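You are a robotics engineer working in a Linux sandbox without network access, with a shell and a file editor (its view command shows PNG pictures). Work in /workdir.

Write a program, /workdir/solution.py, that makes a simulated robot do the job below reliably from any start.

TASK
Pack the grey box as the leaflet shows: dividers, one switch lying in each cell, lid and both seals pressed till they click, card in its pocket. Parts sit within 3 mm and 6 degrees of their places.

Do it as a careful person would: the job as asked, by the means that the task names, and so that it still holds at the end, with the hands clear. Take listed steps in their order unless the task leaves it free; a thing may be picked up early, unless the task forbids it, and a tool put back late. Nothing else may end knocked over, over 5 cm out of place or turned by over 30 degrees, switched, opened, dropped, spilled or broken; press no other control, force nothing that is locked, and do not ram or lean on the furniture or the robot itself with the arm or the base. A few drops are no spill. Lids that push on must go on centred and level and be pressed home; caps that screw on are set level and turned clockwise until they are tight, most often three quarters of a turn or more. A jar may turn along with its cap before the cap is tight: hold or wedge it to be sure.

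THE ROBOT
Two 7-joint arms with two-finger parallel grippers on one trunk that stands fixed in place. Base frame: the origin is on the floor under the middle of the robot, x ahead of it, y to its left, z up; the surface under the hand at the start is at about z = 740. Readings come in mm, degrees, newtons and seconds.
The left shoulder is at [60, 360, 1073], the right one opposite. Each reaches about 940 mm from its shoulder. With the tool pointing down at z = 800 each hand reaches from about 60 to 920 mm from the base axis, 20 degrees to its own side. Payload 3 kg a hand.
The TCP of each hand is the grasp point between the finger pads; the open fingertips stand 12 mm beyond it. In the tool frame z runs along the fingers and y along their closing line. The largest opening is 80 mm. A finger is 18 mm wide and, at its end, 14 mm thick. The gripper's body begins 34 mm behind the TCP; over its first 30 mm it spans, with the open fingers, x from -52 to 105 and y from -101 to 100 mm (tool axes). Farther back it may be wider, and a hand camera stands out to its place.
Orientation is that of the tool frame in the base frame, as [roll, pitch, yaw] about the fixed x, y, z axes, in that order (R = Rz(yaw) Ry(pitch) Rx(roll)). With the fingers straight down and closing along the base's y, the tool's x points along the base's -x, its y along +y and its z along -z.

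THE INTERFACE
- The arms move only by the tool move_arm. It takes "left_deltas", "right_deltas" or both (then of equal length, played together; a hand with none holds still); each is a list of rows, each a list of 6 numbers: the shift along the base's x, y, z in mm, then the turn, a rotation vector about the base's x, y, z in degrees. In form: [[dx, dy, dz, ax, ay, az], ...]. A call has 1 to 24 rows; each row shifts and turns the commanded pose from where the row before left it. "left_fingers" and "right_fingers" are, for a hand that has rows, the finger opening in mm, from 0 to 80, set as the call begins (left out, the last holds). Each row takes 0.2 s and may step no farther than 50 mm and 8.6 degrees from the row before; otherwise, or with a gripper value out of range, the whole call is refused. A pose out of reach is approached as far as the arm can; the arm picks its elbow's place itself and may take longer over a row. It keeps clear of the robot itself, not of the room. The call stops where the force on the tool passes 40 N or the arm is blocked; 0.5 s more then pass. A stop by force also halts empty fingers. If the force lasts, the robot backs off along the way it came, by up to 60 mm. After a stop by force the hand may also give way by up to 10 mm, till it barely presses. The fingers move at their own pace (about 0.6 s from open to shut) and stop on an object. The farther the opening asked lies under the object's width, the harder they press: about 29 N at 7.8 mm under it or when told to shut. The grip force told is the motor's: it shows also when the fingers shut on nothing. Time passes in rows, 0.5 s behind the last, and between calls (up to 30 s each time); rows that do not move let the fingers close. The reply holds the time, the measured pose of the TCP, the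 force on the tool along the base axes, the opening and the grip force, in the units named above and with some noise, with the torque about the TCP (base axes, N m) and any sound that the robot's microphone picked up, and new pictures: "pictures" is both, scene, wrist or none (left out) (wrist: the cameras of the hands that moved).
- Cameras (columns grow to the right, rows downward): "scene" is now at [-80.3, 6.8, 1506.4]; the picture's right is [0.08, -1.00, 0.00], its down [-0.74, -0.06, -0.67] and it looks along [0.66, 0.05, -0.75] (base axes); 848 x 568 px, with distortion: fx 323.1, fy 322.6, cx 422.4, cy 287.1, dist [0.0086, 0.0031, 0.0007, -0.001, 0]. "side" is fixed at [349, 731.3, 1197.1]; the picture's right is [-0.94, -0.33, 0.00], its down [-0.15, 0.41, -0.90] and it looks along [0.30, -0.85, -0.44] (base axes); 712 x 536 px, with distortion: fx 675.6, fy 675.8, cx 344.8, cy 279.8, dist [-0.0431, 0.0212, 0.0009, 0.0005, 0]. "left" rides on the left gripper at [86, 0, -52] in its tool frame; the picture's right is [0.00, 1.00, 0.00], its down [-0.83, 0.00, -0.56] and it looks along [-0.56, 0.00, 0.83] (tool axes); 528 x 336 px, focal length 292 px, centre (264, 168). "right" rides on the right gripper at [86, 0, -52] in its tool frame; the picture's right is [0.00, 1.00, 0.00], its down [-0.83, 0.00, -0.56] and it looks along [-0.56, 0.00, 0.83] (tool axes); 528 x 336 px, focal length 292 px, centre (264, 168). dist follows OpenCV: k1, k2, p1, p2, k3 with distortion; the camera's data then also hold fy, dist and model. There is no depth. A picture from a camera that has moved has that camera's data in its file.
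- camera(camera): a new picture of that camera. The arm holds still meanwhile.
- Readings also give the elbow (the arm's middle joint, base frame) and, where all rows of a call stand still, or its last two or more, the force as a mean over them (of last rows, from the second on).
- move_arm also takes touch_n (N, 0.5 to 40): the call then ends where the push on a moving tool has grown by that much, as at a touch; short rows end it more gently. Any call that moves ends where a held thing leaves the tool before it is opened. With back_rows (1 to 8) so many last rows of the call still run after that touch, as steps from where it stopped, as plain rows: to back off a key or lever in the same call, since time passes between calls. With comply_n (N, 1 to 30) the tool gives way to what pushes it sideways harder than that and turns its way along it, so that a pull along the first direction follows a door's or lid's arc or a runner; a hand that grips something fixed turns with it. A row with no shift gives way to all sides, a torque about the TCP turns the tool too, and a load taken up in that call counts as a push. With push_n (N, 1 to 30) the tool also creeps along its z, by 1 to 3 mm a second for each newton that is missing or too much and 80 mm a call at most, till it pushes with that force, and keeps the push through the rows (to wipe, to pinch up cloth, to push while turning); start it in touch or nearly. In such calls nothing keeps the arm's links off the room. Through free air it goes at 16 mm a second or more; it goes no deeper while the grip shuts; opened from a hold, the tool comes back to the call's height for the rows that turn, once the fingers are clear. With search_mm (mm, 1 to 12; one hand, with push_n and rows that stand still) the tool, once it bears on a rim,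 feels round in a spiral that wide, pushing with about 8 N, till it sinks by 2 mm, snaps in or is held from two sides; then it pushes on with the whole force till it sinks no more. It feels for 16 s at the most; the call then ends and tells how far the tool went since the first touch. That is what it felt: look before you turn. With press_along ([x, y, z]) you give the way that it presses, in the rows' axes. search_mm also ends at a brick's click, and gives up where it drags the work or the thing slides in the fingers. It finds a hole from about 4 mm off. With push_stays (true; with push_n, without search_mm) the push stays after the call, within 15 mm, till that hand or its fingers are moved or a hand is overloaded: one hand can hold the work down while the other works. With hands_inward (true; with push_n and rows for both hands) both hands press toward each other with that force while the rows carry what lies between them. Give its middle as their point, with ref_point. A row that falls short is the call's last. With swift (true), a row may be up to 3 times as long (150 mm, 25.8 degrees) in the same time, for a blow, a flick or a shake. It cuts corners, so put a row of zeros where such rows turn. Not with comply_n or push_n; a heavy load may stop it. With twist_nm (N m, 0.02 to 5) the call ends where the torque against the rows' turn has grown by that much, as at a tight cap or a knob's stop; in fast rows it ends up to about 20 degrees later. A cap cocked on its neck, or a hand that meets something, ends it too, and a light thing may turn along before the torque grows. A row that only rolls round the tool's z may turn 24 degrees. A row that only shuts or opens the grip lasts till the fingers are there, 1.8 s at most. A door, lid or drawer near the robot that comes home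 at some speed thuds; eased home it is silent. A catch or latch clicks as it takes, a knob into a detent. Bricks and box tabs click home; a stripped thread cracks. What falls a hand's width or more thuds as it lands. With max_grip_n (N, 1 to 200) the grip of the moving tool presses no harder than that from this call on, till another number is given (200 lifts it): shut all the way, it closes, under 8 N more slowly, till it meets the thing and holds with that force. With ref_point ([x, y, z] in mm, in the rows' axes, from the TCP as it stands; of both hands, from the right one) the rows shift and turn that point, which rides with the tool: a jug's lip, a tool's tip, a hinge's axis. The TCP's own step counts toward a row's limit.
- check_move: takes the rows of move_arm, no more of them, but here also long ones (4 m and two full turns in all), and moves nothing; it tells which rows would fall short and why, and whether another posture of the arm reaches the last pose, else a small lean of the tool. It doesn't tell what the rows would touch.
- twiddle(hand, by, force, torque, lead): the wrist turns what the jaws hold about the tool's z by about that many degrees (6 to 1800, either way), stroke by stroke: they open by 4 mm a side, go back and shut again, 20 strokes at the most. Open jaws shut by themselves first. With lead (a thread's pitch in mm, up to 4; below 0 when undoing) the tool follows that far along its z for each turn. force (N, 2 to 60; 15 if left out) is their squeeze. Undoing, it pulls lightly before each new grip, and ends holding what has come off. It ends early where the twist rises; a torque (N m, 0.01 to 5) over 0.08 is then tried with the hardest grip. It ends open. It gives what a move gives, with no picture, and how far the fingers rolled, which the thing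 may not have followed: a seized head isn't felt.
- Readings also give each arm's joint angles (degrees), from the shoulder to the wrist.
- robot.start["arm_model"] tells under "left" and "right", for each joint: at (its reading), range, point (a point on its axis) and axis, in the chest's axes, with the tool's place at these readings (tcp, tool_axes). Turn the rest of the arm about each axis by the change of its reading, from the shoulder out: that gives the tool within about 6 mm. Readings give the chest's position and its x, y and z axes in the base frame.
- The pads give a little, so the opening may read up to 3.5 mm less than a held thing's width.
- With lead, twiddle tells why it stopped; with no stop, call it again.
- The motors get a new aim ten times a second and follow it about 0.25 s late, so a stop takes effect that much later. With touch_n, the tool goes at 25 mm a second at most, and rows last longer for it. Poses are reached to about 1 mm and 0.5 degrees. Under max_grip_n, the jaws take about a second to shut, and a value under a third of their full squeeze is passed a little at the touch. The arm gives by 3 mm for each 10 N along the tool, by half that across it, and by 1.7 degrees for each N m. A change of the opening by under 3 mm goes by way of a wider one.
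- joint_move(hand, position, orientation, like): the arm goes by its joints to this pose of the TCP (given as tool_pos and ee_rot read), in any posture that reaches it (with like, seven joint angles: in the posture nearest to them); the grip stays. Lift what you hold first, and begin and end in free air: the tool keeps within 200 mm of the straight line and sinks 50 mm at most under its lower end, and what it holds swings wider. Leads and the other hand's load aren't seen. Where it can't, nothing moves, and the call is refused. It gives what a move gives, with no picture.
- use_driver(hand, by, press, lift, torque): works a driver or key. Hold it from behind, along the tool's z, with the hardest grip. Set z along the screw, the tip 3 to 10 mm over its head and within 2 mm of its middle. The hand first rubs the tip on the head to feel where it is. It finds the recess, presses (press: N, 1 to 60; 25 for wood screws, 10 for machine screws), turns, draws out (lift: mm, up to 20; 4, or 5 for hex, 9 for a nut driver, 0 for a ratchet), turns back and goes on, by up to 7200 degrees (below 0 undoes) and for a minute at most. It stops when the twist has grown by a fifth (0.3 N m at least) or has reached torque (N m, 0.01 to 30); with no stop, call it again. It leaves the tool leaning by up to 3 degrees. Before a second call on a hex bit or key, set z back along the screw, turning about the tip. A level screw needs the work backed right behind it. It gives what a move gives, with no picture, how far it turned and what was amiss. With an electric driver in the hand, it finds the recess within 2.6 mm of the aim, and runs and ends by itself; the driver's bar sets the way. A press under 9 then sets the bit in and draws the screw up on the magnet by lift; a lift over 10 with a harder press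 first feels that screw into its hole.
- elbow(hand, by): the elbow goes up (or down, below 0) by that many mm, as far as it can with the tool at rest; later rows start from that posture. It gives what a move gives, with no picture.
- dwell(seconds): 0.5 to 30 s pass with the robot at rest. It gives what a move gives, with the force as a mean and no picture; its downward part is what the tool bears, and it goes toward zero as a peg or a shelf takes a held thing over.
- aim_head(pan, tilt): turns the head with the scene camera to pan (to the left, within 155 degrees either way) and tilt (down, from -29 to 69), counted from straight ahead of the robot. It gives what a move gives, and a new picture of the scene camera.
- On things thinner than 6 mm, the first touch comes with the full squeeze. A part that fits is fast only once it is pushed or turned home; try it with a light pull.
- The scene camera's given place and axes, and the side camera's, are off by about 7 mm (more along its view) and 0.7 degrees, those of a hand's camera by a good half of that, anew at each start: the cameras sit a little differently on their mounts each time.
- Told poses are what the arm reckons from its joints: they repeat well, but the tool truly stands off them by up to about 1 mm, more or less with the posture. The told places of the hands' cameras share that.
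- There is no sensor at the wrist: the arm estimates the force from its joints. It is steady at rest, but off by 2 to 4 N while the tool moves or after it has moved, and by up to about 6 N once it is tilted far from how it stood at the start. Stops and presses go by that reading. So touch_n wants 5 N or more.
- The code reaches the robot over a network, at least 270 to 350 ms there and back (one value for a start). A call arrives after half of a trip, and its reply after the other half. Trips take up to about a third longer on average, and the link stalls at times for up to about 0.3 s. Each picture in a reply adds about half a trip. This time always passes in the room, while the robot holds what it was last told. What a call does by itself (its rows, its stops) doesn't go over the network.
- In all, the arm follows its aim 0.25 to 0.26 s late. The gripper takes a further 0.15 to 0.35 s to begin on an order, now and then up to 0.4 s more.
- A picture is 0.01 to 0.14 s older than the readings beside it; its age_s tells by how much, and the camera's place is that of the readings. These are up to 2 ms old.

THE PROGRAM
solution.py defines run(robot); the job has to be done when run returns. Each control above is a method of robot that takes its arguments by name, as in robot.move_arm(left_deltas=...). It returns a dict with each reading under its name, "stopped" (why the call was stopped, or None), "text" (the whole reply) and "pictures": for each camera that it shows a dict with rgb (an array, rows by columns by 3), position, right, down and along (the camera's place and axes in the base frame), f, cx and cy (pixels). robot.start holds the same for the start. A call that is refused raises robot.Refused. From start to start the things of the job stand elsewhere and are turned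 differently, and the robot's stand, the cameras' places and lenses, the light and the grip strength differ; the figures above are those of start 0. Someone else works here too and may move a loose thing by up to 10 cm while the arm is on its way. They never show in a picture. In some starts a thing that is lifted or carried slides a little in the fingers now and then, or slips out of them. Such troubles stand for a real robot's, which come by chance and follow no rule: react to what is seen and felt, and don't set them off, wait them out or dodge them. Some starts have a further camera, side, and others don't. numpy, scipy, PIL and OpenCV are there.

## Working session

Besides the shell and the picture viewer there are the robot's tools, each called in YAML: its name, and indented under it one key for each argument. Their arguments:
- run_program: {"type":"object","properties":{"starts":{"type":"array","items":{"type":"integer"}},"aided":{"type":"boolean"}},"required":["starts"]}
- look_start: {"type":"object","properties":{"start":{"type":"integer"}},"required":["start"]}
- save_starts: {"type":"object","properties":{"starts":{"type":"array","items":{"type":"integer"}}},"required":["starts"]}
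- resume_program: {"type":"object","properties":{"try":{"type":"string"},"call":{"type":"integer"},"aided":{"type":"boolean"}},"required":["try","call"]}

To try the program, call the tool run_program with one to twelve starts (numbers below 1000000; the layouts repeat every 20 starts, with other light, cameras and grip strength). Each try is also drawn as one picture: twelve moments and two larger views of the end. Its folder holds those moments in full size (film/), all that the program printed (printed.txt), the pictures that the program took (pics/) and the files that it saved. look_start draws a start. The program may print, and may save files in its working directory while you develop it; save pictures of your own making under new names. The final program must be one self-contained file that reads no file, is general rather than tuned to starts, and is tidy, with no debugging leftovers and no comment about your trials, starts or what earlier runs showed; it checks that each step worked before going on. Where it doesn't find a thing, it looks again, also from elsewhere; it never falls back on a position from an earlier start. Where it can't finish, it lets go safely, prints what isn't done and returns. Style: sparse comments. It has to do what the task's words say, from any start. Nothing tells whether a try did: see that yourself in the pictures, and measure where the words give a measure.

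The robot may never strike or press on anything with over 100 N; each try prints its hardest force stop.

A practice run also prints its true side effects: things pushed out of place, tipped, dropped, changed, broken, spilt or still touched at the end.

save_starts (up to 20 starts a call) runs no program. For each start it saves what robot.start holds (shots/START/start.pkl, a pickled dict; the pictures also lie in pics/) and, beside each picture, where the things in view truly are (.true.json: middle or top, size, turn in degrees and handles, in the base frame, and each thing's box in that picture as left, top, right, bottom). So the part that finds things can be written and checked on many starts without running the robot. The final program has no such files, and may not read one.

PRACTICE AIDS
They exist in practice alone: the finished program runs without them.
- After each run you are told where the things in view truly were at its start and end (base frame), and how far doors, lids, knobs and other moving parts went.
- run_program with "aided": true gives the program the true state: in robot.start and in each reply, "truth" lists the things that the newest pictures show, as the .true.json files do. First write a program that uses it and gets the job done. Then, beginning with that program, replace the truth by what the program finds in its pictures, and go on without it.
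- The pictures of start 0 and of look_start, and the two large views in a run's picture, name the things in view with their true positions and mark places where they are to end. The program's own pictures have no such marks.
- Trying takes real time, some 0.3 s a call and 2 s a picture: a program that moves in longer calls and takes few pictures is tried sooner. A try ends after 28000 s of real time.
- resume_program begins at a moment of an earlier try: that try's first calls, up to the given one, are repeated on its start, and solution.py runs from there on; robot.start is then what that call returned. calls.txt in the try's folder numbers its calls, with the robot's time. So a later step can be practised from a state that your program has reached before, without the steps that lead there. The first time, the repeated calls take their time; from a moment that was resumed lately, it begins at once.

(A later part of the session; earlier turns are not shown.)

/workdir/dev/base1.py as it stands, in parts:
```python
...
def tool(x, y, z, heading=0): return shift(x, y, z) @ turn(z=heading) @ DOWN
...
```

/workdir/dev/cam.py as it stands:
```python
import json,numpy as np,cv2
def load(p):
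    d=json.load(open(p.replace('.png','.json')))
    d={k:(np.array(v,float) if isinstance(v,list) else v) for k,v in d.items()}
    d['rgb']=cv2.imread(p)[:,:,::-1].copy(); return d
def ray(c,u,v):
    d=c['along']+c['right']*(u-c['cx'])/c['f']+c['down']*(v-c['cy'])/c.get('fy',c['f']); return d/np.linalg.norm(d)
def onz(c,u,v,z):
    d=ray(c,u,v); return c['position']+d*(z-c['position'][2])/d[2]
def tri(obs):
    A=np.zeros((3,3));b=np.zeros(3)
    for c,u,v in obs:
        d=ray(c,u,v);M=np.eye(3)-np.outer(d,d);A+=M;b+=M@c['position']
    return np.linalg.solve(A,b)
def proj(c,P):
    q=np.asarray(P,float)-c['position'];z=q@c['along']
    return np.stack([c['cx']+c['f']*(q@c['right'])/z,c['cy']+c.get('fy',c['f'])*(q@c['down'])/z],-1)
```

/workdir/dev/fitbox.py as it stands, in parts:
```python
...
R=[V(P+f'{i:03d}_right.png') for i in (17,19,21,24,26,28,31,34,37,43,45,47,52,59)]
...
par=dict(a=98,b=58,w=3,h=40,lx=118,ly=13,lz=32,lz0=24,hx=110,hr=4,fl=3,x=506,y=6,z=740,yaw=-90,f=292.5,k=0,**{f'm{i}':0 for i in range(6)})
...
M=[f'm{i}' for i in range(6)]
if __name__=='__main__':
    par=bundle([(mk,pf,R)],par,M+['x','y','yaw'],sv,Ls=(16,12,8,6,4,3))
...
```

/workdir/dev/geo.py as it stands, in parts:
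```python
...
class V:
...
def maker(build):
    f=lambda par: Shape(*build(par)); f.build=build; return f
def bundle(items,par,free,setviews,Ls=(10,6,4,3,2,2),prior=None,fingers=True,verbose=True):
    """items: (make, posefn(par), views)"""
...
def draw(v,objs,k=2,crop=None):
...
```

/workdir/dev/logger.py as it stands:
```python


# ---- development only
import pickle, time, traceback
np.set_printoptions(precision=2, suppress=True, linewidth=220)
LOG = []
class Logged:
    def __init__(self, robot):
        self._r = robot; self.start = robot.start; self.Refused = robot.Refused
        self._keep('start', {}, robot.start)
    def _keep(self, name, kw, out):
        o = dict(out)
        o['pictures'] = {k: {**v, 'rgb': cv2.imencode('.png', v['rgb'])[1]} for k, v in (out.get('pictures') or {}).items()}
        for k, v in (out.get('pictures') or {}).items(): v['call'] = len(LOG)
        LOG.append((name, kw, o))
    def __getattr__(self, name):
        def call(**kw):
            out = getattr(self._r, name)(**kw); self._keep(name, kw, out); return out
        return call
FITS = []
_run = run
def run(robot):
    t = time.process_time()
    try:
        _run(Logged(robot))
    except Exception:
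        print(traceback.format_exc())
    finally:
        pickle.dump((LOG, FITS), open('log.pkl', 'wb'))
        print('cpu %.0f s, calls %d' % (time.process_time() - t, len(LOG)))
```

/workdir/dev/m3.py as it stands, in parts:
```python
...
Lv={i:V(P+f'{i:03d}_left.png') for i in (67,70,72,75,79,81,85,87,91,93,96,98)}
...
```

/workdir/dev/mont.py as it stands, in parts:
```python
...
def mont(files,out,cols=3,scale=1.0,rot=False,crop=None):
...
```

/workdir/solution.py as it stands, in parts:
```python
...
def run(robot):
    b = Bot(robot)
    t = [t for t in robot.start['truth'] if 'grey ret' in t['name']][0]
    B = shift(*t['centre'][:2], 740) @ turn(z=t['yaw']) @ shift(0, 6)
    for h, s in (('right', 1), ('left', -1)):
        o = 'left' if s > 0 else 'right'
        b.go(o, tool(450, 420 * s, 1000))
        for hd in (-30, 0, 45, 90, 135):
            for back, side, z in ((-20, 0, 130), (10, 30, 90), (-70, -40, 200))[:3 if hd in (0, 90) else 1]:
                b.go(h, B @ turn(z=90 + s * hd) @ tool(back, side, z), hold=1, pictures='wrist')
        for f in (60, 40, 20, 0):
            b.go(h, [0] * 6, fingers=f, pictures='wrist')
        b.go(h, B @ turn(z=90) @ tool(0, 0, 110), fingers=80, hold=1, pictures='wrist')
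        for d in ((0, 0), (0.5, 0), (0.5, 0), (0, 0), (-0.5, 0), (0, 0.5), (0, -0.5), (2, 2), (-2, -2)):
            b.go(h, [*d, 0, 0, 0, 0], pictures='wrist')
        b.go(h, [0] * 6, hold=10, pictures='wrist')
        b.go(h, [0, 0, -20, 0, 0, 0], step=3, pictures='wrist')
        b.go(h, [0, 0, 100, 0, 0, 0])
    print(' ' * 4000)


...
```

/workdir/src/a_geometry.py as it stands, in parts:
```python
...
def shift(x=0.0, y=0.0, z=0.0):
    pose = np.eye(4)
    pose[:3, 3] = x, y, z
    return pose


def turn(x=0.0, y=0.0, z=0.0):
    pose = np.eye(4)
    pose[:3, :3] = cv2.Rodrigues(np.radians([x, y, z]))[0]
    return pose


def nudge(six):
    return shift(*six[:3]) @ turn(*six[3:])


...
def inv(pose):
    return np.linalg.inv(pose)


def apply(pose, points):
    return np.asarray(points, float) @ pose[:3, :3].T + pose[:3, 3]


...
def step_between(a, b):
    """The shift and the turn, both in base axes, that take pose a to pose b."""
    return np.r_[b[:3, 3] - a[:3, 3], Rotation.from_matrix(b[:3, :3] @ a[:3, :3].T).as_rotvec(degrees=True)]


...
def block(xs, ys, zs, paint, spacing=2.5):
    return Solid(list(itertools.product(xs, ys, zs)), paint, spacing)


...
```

```bash
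cd /workdir/dev; cat > k1.py <<'EOF'
from fitbox import *
import pickle
LOG,_=pickle.load(open('/workdir/runs/006_start9/log.pkl','rb'))
NOM=shift(86.3,0,-52.1)@turn(y=-34.2)@turn(z=90)
def toolp(o,h):
    T=shift(*o[h+'_tool_pos']);T[:3,:3]=Rotation.from_euler('xyz',o[h+'_ee_rot'],degrees=True).as_matrix();return T
par.update(lz=33,hr=3.75,lz0=26,x=720,y=-46,fl=4)
for h in ('right','left'):
    Vs=[]
    for n,kw,o in LOG[1:]:
        if h in o['pictures']:
            c=dict(o['pictures'][h]);c['rgb']=cv2.imdecode(c['rgb'],1);v=V(c);v.tool=toolp(o,h);v.t0=v.told.copy();v.kw=kw;v.o=o;Vs.append(v)
    out={}
    for hyp in ('cam','tool'):
        for v in Vs: v.told=v.t0 if hyp=='cam' else v.tool@NOM
        def sv(p):
            for v in Vs: v.cam=v.told@nudge(np.array([p[f'm{i}'] for i in range(6)]));v.f=p['f']
        p=bundle([(mk,pf,Vs[:9])],par,M+['x','y','yaw','z'],sv,Ls=(16,12,8,6,4,3,2))
        bundle([(mk,pf,Vs[:9])],p,M+['x','y','yaw','z','f'],sv,Ls=(2,2))
        out[hyp]=[]
        for v in Vs:
            q=bundle([(mk,pf,[v])],p,['x','y','z','yaw'],sv,Ls=(4,2),verbose=False)
            out[hyp].append([q[k]-par[k] for k in('x','y','z','yaw')])
    for i,v in enumerate(Vs):
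        if 9<=i<=12: continue
        print(i,'cam',np.array(out['cam'][i]),'tool',np.array(out['tool'][i]),'diff',step_between(v.tool@NOM,v.t0), (np.sum(v.kw[h+'_deltas'],0)[:3],v.o[h+'_tool_pos'],v.t0[:3,3]) if i>13 else '')
EOF
python3 k1.py
```

```text
rms [0.27 0.19 0.21 0.2  0.18 0.4  0.29 0.32 0.19]
{'m0': -1.001, 'm1': -5.654, 'm2': 16.432, 'm3': 0.182, 'm4': -0.153, 'm5': 0.116, 'x': 720.835, 'y': -46.39, 'yaw': -90.136, 'z': 726.885}
rms [0.27 0.19 0.2  0.2  0.18 0.38 0.31 0.33 0.19]
{'m0': -0.963, 'm1': -5.707, 'm2': 16.651, 'm3': 0.189, 'm4': -0.165, 'm5': 0.133, 'x': 720.833, 'y': -46.392, 'yaw': -90.157, 'z': 726.766, 'f': 292.262}
rms [0.18 0.2  0.53 0.21 0.28 0.23 1.3  0.41 0.25]
{'m0': -0.612, 'm1': -6.997, 'm2': 18.244, 'm3': 0.132, 'm4': -0.247, 'm5': 0.161, 'x': 720.672, 'y': -47.046, 'yaw': -90.161, 'z': 724.522}
rms [0.17 0.21 0.42 0.21 0.25 0.19 1.14 0.32 0.24]
{'m0': -0.328, 'm1': -12.995, 'm2': 27.825, 'm3': 0.167, 'm4': -0.338, 'm5': 0.294, 'x': 720.689, 'y': -47.065, 'yaw': -90.322, 'z': 713.711, 'f': 291.368}
0 cam [  0.74  -0.24 -12.88  -0.15] tool [  0.65  -1.01 -15.44  -0.16] diff [ 0.21  0.78  0.5   0.02  0.02 -0.04] 
1 cam [  0.77  -0.49 -13.04  -0.12] tool [  0.64  -1.11 -15.45  -0.13] diff [ 0.29  0.76  0.35  0.    0.05 -0.06] 
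2 cam [  0.83  -0.45 -13.01  -0.11] tool [  0.59  -0.94 -15.15  -0.17] diff [ 0.2   0.71  0.   -0.03  0.   -0.03] 
3 cam [  0.98  -0.4  -13.27  -0.16] tool [  0.78  -1.07 -15.57  -0.2 ] diff [ 0.3   0.66  0.1  -0.   -0.01 -0.02] 
4 cam [  0.85  -0.29 -13.11  -0.13] tool [  0.76  -1.05 -15.39  -0.16] diff [ 0.22  0.87  0.3   0.01  0.09 -0.05] 
5 cam [  0.81  -0.54 -13.42  -0.11] tool [  0.73  -1.01 -15.66  -0.12] diff [-0.14  0.61  0.05  0.    0.   -0.08] 
6 cam [  0.84   0.12 -13.18  -0.13] tool [  0.14  -0.84 -15.71  -0.18] diff [ 0.56  0.88  0.4   0.02  0.03 -0.04] 
7 cam [  0.88  -0.55 -13.31  -0.15] tool [  0.34  -1.09 -15.87  -0.12] diff [ 0.3   0.51  0.35  0.03 -0.   -0.11] 
8 cam [  0.8   -0.36 -13.16  -0.17] tool [  0.59  -0.91 -15.74  -0.2 ] diff [ 0.21  0.55  0.4  -0.01  0.04 -0.03] 
13 cam [  0.87  -0.44 -13.14  -0.11] tool [  0.78  -1.1  -15.5   -0.11] diff [ 0.19  0.9   0.25 -0.02  0.03 -0.07] 
14 cam [  0.87  -0.46 -13.16  -0.11] tool [  0.82  -1.01 -15.5   -0.13] diff [ 0.19  0.85  0.25 -0.03  0.05 -0.07] (array([0., 0., 0.]), [720.8, -45.4, 849.5], array([634.6, -44.7, 901.7]))
15 cam [  0.85  -0.45 -13.18  -0.12] tool [  0.81  -1.   -15.52  -0.13] diff [ 0.19  0.85  0.25 -0.03  0.05 -0.07] (array([0.5, 0. , 0. ]), [720.8, -45.4, 849.5], array([634.6, -44.7, 901.7]))
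16 cam [  0.83  -0.24 -12.8   -0.12] tool [  0.64  -0.86 -15.46  -0.12] diff [ 0.29  0.95  0.55 -0.04  0.04 -0.08] (array([0.5, 0. , 0. ]), [721.9, -46.1, 849.4], array([635.8, -45.3, 901.9]))
17 cam [  0.88  -0.24 -12.88  -0.11] tool [  0.64  -0.79 -15.48  -0.13] diff [ 0.29  0.85  0.45 -0.03  0.02 -0.07] (array([0., 0., 0.]), [721.9, -45.9, 849.6], array([635.8, -45.2, 902. ]))
18 cam [  0.89  -0.22 -12.84  -0.12] tool [  0.67  -0.77 -15.53  -0.14] diff [ 0.29  0.85  0.55 -0.03  0.02 -0.07] (array([-0.5,  0. ,  0. ]), [721.9, -45.9, 849.5], array([635.8, -45.2, 902. ]))
19 cam [  0.99  -0.44 -13.12  -0.12] tool [  0.66  -0.93 -15.43  -0.14] diff [ 0.49  0.75  0.25 -0.02  0.06 -0.06] (array([0. , 0.5, 0. ]), [721.6, -45.0, 849.6], array([635.7, -44.4, 901.8]))
20 cam [  0.97  -0.35 -13.13  -0.12] tool [  0.64  -0.96 -15.44  -0.13] diff [ 0.49  0.85  0.25 -0.02  0.06 -0.07] (array([ 0. , -0.5,  0. ]), [721.6, -45.1, 849.6], array([635.7, -44.4, 901.8]))
21 cam [  0.8   -0.47 -13.    -0.12] tool [  0.7   -0.77 -15.49  -0.15] diff [ 0.29  0.65  0.45 -0.05  0.08 -0.06] (array([2., 2., 0.]), [723.1, -43.5, 849.2], array([637. , -43. , 901.6]))
22 cam [  1.05  -0.26 -13.09  -0.12] tool [  0.53  -0.92 -15.19  -0.13] diff [ 0.59  0.85 -0.05 -0.01  0.02 -0.06] (array([-2., -2.,  0.]), [720.9, -45.8, 850.0], array([635.1, -45.1, 901.9]))
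23 cam [  0.99  -0.26 -13.16  -0.11] tool [  0.53  -0.97 -15.32  -0.13] diff [ 0.59  0.95  0.05 -0.02  0.04 -0.06] (array([0., 0., 0.]), [720.9, -45.8, 849.8], array([635.1, -45. , 901.8]))
24 cam [  0.9   -0.48 -13.06  -0.13] tool [  0.8   -0.95 -14.99  -0.15] diff [ 0.19  0.85 -0.15 -0.05  0.06 -0.07] (array([  0.,   0., -20.]), [721.3, -45.9, 828.8], array([635.1, -45.2, 880.6]))
rms [0.23 0.2  0.3  0.22 0.18 0.19 0.18 0.53 0.47]
{'m0': -1.239, 'm1': -0.784, 'm2': 7.912, 'm3': 0.089, 'm4': 0.201, 'm5': 0.082, 'x': 720.426, 'y': -44.189, 'yaw': -90.007, 'z': 735.634}
rms [0.22 0.2  0.3  0.23 0.18 0.18 0.17 0.51 0.47]
{'m0': -1.281, 'm1': -0.525, 'm2': 7.38, 'm3': 0.082, 'm4': 0.214, 'm5': 0.064, 'x': 720.423, 'y': -44.187, 'yaw': -89.985, 'z': 736.129, 'f': 292.739}
rms [0.22 0.2  0.3  0.17 0.19 0.23 0.27 0.42 0.25]
{'m0': -1.209, 'm1': 1.287, 'm2': 4.767, 'm3': 0.079, 'm4': 0.158, 'm5': 0.115, 'x': 720.046, 'y': -44.585, 'yaw': -90.01, 'z': 739.679}
rms [0.22 0.2  0.3  0.17 0.2  0.24 0.23 0.39 0.25]
{'m0': -1.281, 'm1': 1.98, 'm2': 3.478, 'm3': 0.066, 'm4': 0.181, 'm5': 0.085, 'x': 720.043, 'y': -44.58, 'yaw': -89.975, 'z': 740.964, 'f': 292.942}
0 cam [ 0.35  1.78 -4.35 -0.02] tool [-0.05  1.4  -0.24 -0.06] diff [ 0.6   0.32 -0.15 -0.01  0.08 -0.02] 
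1 cam [ 0.41  1.81 -4.42 -0.02] tool [ 0.02  1.41 -0.17 -0.02] diff [ 0.49  0.32 -0.35  0.01  0.05 -0.03] 
2 cam [ 0.48  1.74 -4.48 -0.  ] tool [ 0.09  1.39 -0.48  0.01] diff [ 0.41  0.31 -0.15  0.    0.03 -0.06] 
3 cam [ 0.47  2.01 -4.26 -0.06] tool [ 0.07  1.45 -0.29 -0.05] diff [ 0.5   0.48 -0.1   0.01  0.03 -0.06] 
4 cam [ 0.48  1.76 -4.35  0.02] tool [ 0.06  1.39 -0.36 -0.03] diff [ 0.53  0.61 -0.25 -0.08  0.06 -0.04] 
5 cam [ 0.44  2.03 -4.38  0.02] tool [ 0.1   1.34 -0.3   0.03] diff [ 0.43  0.72 -0.3  -0.    0.02 -0.07] 
6 cam [ 0.48  1.87 -4.3  -0.03] tool [ 0.12  1.45 -0.33  0.01] diff [ 0.61  0.31 -0.25  0.    0.08 -0.09] 
7 cam [ 0.2   1.85 -4.63  0.02] tool [ 0.02  1.67 -0.49 -0.  ] diff [ 0.2   0.39 -0.55 -0.06  0.02 -0.04] 
8 cam [ 0.52  1.87 -3.96  0.03] tool [-0.02  1.42 -0.24  0.02] diff [ 0.62  0.61 -0.05 -0.03  0.04 -0.03] 
13 cam [ 0.47  1.95 -4.17 -0.05] tool [ 0.31  1.66 -0.11 -0.05] diff [ 0.29  0.39 -0.15 -0.04  0.08 -0.05] 
14 cam [ 0.45  2.   -4.27 -0.03] tool [ 0.18  1.62 -0.21 -0.04] diff [ 0.2   0.44 -0.3  -0.03 -0.02 -0.05] (array([0., 0., 0.]), [721.0, -46.1, 850.0], array([634.9, -45.6, 901.8]))
15 cam [ 0.57  1.61 -4.25  0.  ] tool [ 0.54  1.51 -0.34 -0.03] diff [ 0.09  0.24 -0.05 -0.06  0.05 -0.03] (array([0.5, 0. , 0. ]), [721.7, -46.2, 850.1], array([635.4, -45.9, 902. ]))
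16 cam [ 0.12  1.57 -4.32 -0.  ] tool [ 0.14  1.36 -0.38 -0.04] diff [ 0.09  0.34 -0.05 -0.05  0.07 -0.03] (array([0.5, 0. , 0. ]), [721.8, -46.1, 849.9], array([635.5, -45.7, 901.8]))
17 cam [ 0.12  1.58 -4.28 -0.  ] tool [ 0.15  1.36 -0.33 -0.04] diff [ 0.09  0.34 -0.05 -0.05  0.07 -0.03] (array([0., 0., 0.]), [721.8, -46.1, 849.9], array([635.5, -45.7, 901.8]))
18 cam [ 0.12  1.58 -4.3  -0.  ] tool [ 0.14  1.36 -0.36 -0.04] diff [ 0.09  0.34 -0.05 -0.05  0.07 -0.03] (array([-0.5,  0. ,  0. ]), [721.8, -46.1, 849.9], array([635.5, -45.7, 901.8]))
19 cam [ 0.13  1.58 -4.28  0.  ] tool [ 0.16  1.37 -0.43 -0.03] diff [ 0.09  0.34  0.05 -0.05  0.07 -0.03] (array([0. , 0.5, 0. ]), [721.8, -46.1, 849.8], array([635.5, -45.7, 901.8]))
20 cam [ 0.12  1.49 -4.29 -0.  ] tool [ 0.15  1.38 -0.34 -0.04] diff [ 0.09  0.24 -0.05 -0.05  0.07 -0.03] (array([ 0. , -0.5,  0. ]), [721.8, -46.1, 849.9], array([635.5, -45.8, 901.8]))
21 cam [ 0.18  1.76 -4.23 -0.01] tool [-0.13  1.66 -0.33 -0.06] diff [ 0.3   0.14 -0.1  -0.04  0.01 -0.01] (array([2., 2., 0.]), [723.4, -44.1, 849.9], array([637.4, -43.9, 901.9]))
22 cam [ 0.45  1.75 -4.43 -0.01] tool [ 0.04  1.61 -0.31 -0.03] diff [ 0.49  0.24 -0.25 -0.04  0.05 -0.04] (array([-2., -2.,  0.]), [721.4, -46.4, 849.9], array([635.5, -46.1, 901.6]))
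23 cam [ 0.46  1.71 -4.4  -0.02] tool [-0.02  1.57 -0.26 -0.05] diff [ 0.59  0.24 -0.25 -0.04  0.07 -0.03] (array([0., 0., 0.]), [721.4, -46.3, 849.9], array([635.6, -46. , 901.6]))
24 cam [ 0.36  1.96 -4.23 -0.03] tool [-0.2   1.64 -0.27 -0.03] diff [ 0.5   0.34 -0.2  -0.02 -0.01 -0.05] (array([  0.,   0., -20.]), [721.5, -46.4, 829.4], array([635.7, -46. , 881.3]))
```

```bash
cd /workdir
cd dev; python3 -c "
from cam import *;from mont import mont
import pickle
ims=[]
for s in (15,13,6,9,10,5):
    c=pickle.load(open(f'../shots/{s}/start.pkl','rb'))['pictures']
    T=[v for v in json.load(open(f'../shots/{s}/pics/000_scene.true.json')).values() if isinstance(v,list)][0]
    x0,y0,_=[t for t in T if 'card' in t['name']][0]['centre']
    X,Y=np.meshgrid(np.arange(x0+650,x0-100,-2.),np.arange(y0+700,y0-350,-2.),indexing='ij')
    uv=proj(c['scene'],np.stack([X,Y,X*0+740],-1)).astype(np.float32)
    ims.append(cv2.remap(c['scene']['rgb'],uv[...,0],uv[...,1],cv2.INTER_CUBIC)[:,:,::-1])
ims+=[cv2.imread(f'../shots/{s}/pics/000_left.png')[::-1,::-1] for s in (15,13,6)]
mont(ims,'../pics/a.png',3)
"
```

```text
(no output)
```

View /workdir/pics/a.png

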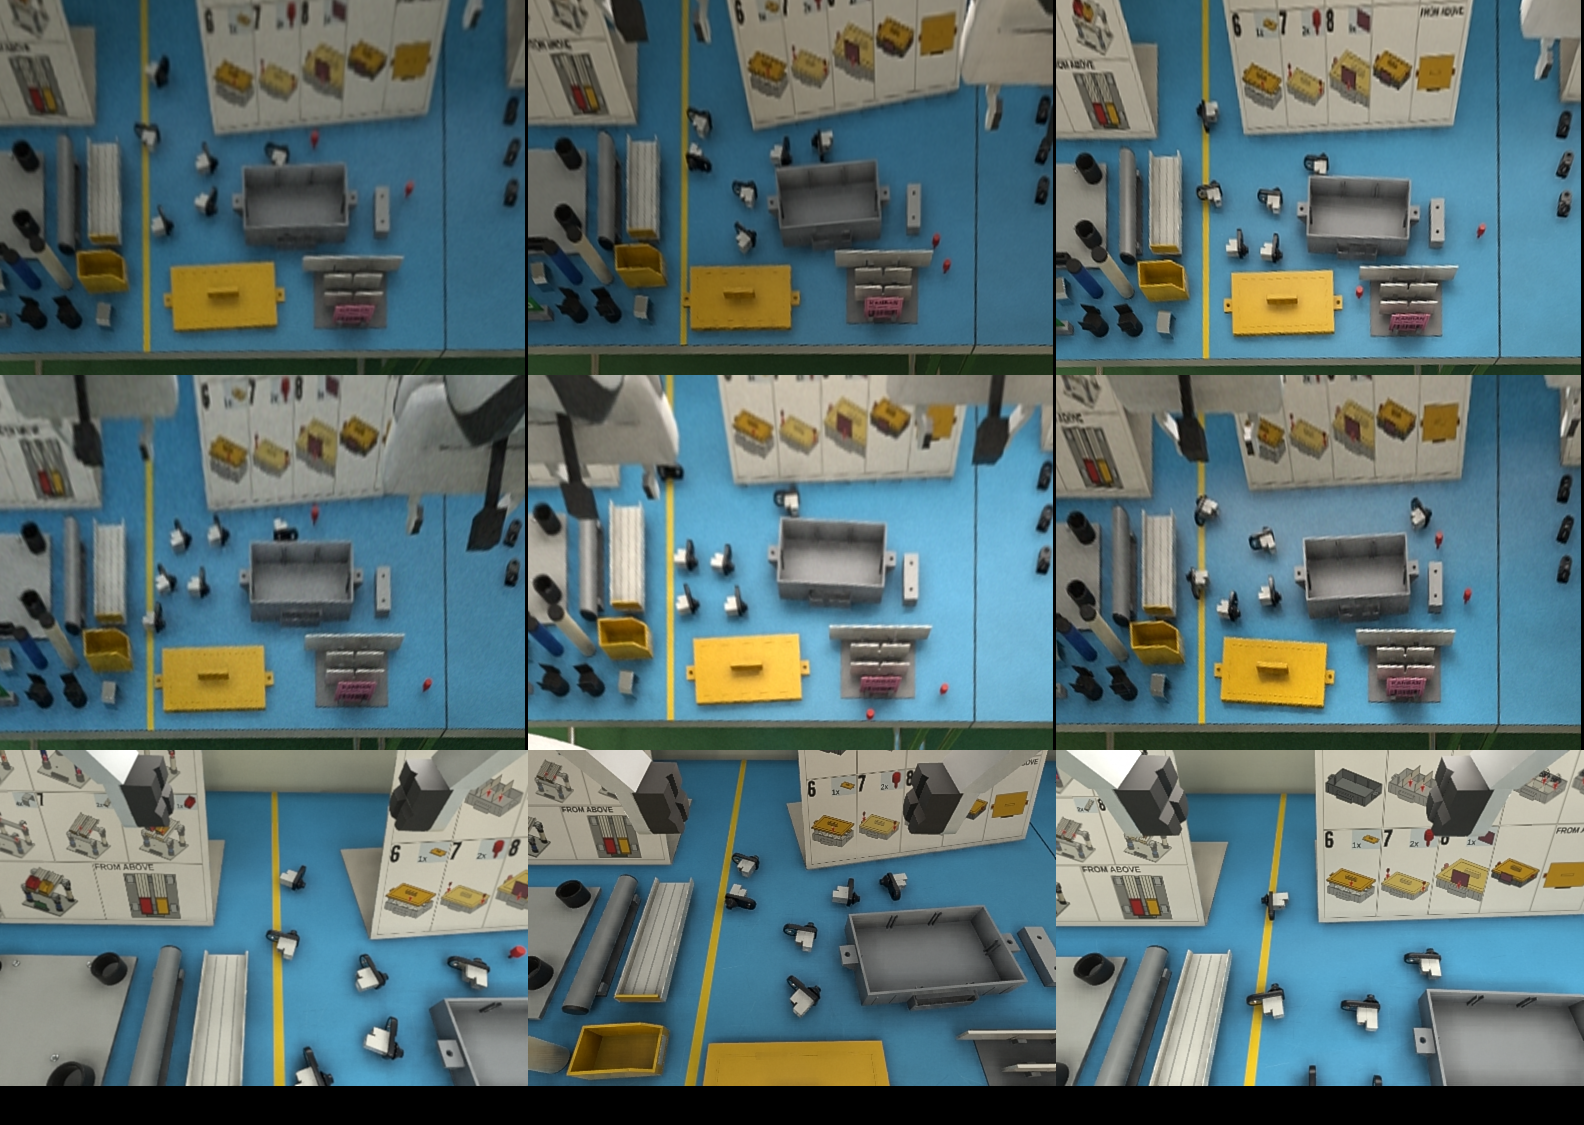

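```bash
cd /workdir/dev; cat > col.py <<'EOF'
from geo import *; from cam import proj; import pickle,json
def truth(s): return [v for v in json.load(open(f'/workdir/shots/{s}/pics/000_scene.true.json')).values() if isinstance(v,list)][0]
if __name__=='__main__':
  D={}
  for s in range(20):
    c=pickle.load(open(f'../shots/{s}/start.pkl','rb'))['pictures'];T=truth(s)
    g=lambda n:[shift(*t['centre'][:2],740)@turn(z=t['yaw']) for t in T if n in t['name']]
    for cn in('left','right','scene'):
        im=cv2.GaussianBlur(c[cn]['rgb'].astype(np.float32),(0,0),0.8)
        def patch(P,r=2):
            u,v=proj(c[cn],P).round().astype(int)
            if not(r<u<im.shape[1]-r and r<v<(240 if cn!='scene' else 500)): return None
            return im[v-r:v+r+1,u-r:u+r+1].reshape(-1,3)
        bl=im[(im[...,2]>im[...,0]*1.5)&(im[...,2]>im[...,1])&(im[...,2]>60)];ref=np.median(bl,0)
        def add(n,p,key=None):
            if p is None: return
            x=np.median(p,0) if key is None else np.median(p[np.argsort(key(p))[-4:]],0)
            D.setdefault(n,[]).append([np.log(x[2]+8)-np.log(x[0]+8),np.log(x[1]+8)-np.log(x[0]+8),x.mean()/ref.mean(),x.mean()])
        add('blue',ref[None])
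        B=g('grey ret')[0]
        add('blue far',patch(apply(B,[-180,130,0])))
        add('box floor',patch(apply(B,[0,25,4])));add('box front',patch(apply(B,[70,-52,20]),1) if cn=='scene' else None)
        add('lid',patch(apply(g('lid')[0],[60,0,9])))
        add('card',patch(apply(g('card')[0],[0,0,40]),4),lambda p:p[:,0]-p[:,1])
        add('divider',patch(apply(g('long div')[0],[-70,0,33]),6),lambda p:p[:,0])
        for E in g('seal'): add('seal',patch(apply(E,[0,0,20]),7),lambda p:p[:,0]-p[:,1])
        for E in g('finished'):
            if cn=='left': add('white',patch(apply(E,[-10,8,17]),6),lambda p:p[:,0]);add('black',patch(apply(E,[-10,-8,17]),6),lambda p:-p[:,2])
        add('leaflet',patch(g('card')[0][:3,3]+[450,100,60],8),lambda p:p[:,2])
  for n,v in D.items(): print(n,len(v),*[np.percentile(np.array(v)[:,i],[2,15,50,85,98]) for i in range(3)])
EOF
python3 col.py
```

```text
blue 60 [0.62 0.67 0.76 0.83 0.88] [0.48 0.52 0.57 0.63 0.65] [1. 1. 1. 1. 1.]
blue far 46 [-0.07  0.12  0.74  0.86  0.97] [-0.02  0.06  0.57  0.63  0.7 ] [0.71 0.95 1.04 1.21 1.65]
box floor 54 [-0.12 -0.07 -0.01  0.05  0.12] [-0.05 -0.02 -0.    0.04  0.09] [0.79 0.94 1.05 1.16 1.32]
seal 77 [-1.42 -1.1  -0.82 -0.58 -0.25] [-1.23 -0.99 -0.82 -0.58 -0.36] [0.6  0.73 0.84 0.94 1.04]
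white 98 [-0.17 -0.14 -0.07 -0.02  0.07] [-0.07 -0.04 -0.01  0.02  0.04] [1.55 1.65 1.75 1.85 2.09]
black 98 [-0.33  0.01  0.16  0.3   0.47] [-0.11  0.01  0.08  0.17  0.25] [0.07 0.09 0.16 0.29 0.48]
divider 31 [-0.09 -0.06  0.    0.07  0.3 ] [-0.02  0.    0.03  0.07  0.22] [0.93 1.24 1.38 1.67 1.94]
box front 20 [-0.04  0.05  0.12  0.22  0.59] [-0.    0.03  0.1   0.18  0.43] [0.42 0.51 0.59 0.72 0.89]
lid 24 [-1.77 -1.66 -1.33 -1.03 -0.89] [-0.29 -0.25 -0.23 -0.17 -0.16] [1.04 1.11 1.2  1.35 1.43]
card 24 [-0.38 -0.36 -0.29 -0.23 -0.11] [-0.49 -0.46 -0.41 -0.37 -0.21] [0.37 0.68 0.85 1.12 1.26]
leaflet 33 [-0.62 -0.26 -0.13 -0.06 -0.01] [-0.13 -0.08 -0.03 -0.    0.04] [0.93 1.11 1.37 1.5  1.64]
```

```bash
cd /workdir/dev; cat > m4.py <<'EOF'
from fitbox import *
src=open('m3.py').read().split("par.update({'lz'")[0]; exec(src)
par.update({'lz':33,'hr':3.75,'lz0':26,'fl':4})
lid=dict(La=101,Lb=61,Lh=9.5,Hx=29.5,Hy=4.7,Hz=25.5,Tx=118,Ty=13,Tz=4.5,Thx=110,Tr=3.75)
fing=dict(f1=9.3,f2=14,fz0=-6,fz1=12.2,fw=8.75)
par.update(lid);par.update(fing);par.update(Lx=326.1,Ly=203.5,Lyaw=92.4,x=506.1,y=7.4,x2=505.2,y2=6.4,z2=740,yaw2=-90.2)
par.update({f'm{i}':v for i,v in enumerate((.64,.52,2.9,.11,.13,.19))});par.update({f'n{i}':v for i,v in enumerate((-1.23,-2.5,-3.5,-.46,-.2,.2))})
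NOM=shift(86.3,0,-52.1)@turn(y=-34.2)@turn(z=90)
def sv(p):
    for v in R: v.cam=v.told@nudge(np.array([p[f'm{i}'] for i in range(6)]))
    for v in Lv.values(): v.cam=v.told@nudge(np.array([p[f'n{i}'] for i in range(6)]))
def fingb(p):
    S=[]
    for s in(1,-1):
        S+=[block((p['fw']-.01,p['fw']),(s*(40+p['f1']),s*(40+p['f2'])),(p['fz0'],p['fz1']),'w',1.0)]
    return S,[]
fm=maker(fingb);fm.isfinger=1
g=lambda *a:[Lv[i] for i in a]
items=[(mk,pf,R[:12]),(mk,lambda p,v:shift(p['x2'],p['y2'],p['z2'])@turn(z=p['yaw2']),g(70,72,75,79,81,85,87)),(maker(lidb),lambda p,v:shift(p['Lx'],p['Ly'],p['z2'])@turn(z=p['Lyaw']),g(91,93,96,98)),(fm,lambda p,v:v.told@inv(NOM),[R[0],R[3],R[8]]+g(67,79,81))]
N=[f'n{i}' for i in range(6)]
par=bundle(items,par,['f1','f2','fz0','fz1'],sv,Ls=(6,4,3))
par=bundle(items,par,M+N+['x','y','z','yaw','x2','y2','z2','yaw2','Lx','Ly','Lyaw']+list(lid)+list(fing),sv,Ls=(3,2,2))
par.update(fz1=12.2,fw=8.75)
par=bundle(items,par,M+N+['x','y','z','yaw','x2','y2','z2','yaw2','Lx','Ly','Lyaw']+list(lid)+['f1','f2','fz0'],sv,Ls=(4,3,2,2))
mont([draw(v,[(fm(par),v.told@inv(NOM))],3,(50,240,490,336)) for v in (R[0],Lv[67])],'/workdir/pics/a.png',1)
EOF
python3 m4.py
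```

```text
rms [0.55 0.58 0.59 1.02 0.5  0.77 1.06 0.88 0.81 0.98 0.41 0.47 0.58 0.61 0.33 0.68 0.35 0.16 0.77 0.56 0.71 0.63 0.68 0.88 0.95 0.81 0.53 0.56 0.61]
{'f1': 9.268, 'f2': 14.342, 'fz0': -5.685, 'fz1': 9.649}
rms [0.32 0.43 0.51 0.15 0.37 0.48 0.84 0.26 0.28 0.79 0.42 0.31 0.49 0.44 0.31 0.54 0.32 0.35 0.27 0.14 0.15 0.43 0.28 0.35 0.27 0.24 0.26 0.26 0.22]
{'m0': 0.356, 'm1': 0.37, 'm2': 3.124, 'm3': 0.007, 'm4': 0.162, 'm5': 0.204, 'n0': -0.954, 'n1': -2.491, 'n2': -3.699, 'n3': -0.468, 'n4': -0.303, 'n5': 0.155, 'x': 506.216, 'y': 7.179, 'z': 740.288, 'yaw': -90.044, 'x2': 505.294, 'y2': 6.314, 'z2': 739.918, 'yaw2': -90.175, 'Lx': 326.169, 'Ly': 203.418, 'Lyaw': 92.377, 'La': 100.91, 'Lb': 60.972, 'Lh': 9.101, 'Hx': 29.439, 'Hy': 4.754, 'Hz': 24.926, 'Tx': 118.149, 'Ty': 13.16, 'Tz': 4.531, 'Thx': 110.106, 'Tr': 3.831, 'f1': 9.567, 'f2': 14.575, 'fz0': -5.785, 'fz1': 9.833, 'fw': 8.493}
rms [0.32 0.42 0.52 0.16 0.37 0.49 0.84 0.26 0.3  0.78 0.44 0.29 0.49 0.43 0.32 0.52 0.32 0.33 0.26 0.13 0.15 0.4  0.29 0.32 0.27 0.22 0.28 0.27 0.3 ]
{'m0': 0.337, 'm1': 0.393, 'm2': 3.102, 'm3': 0.01, 'm4': 0.166, 'm5': 0.21, 'n0': -0.926, 'n1': -2.539, 'n2': -3.612, 'n3': -0.477, 'n4': -0.309, 'n5': 0.163, 'x': 506.226, 'y': 7.175, 'z': 740.31, 'yaw': -90.049, 'x2': 505.309, 'y2': 6.351, 'z2': 739.859, 'yaw2': -90.173, 'Lx': 326.163, 'Ly': 203.432, 'Lyaw': 92.367, 'La': 100.886, 'Lb': 60.949, 'Lh': 9.128, 'Hx': 29.435, 'Hy': 4.752, 'Hz': 24.95, 'Tx': 118.11, 'Ty': 13.155, 'Tz': 4.553, 'Thx': 110.072, 'Tr': 3.831, 'f1': 9.389, 'f2': 14.374, 'fz0': -5.415}
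```

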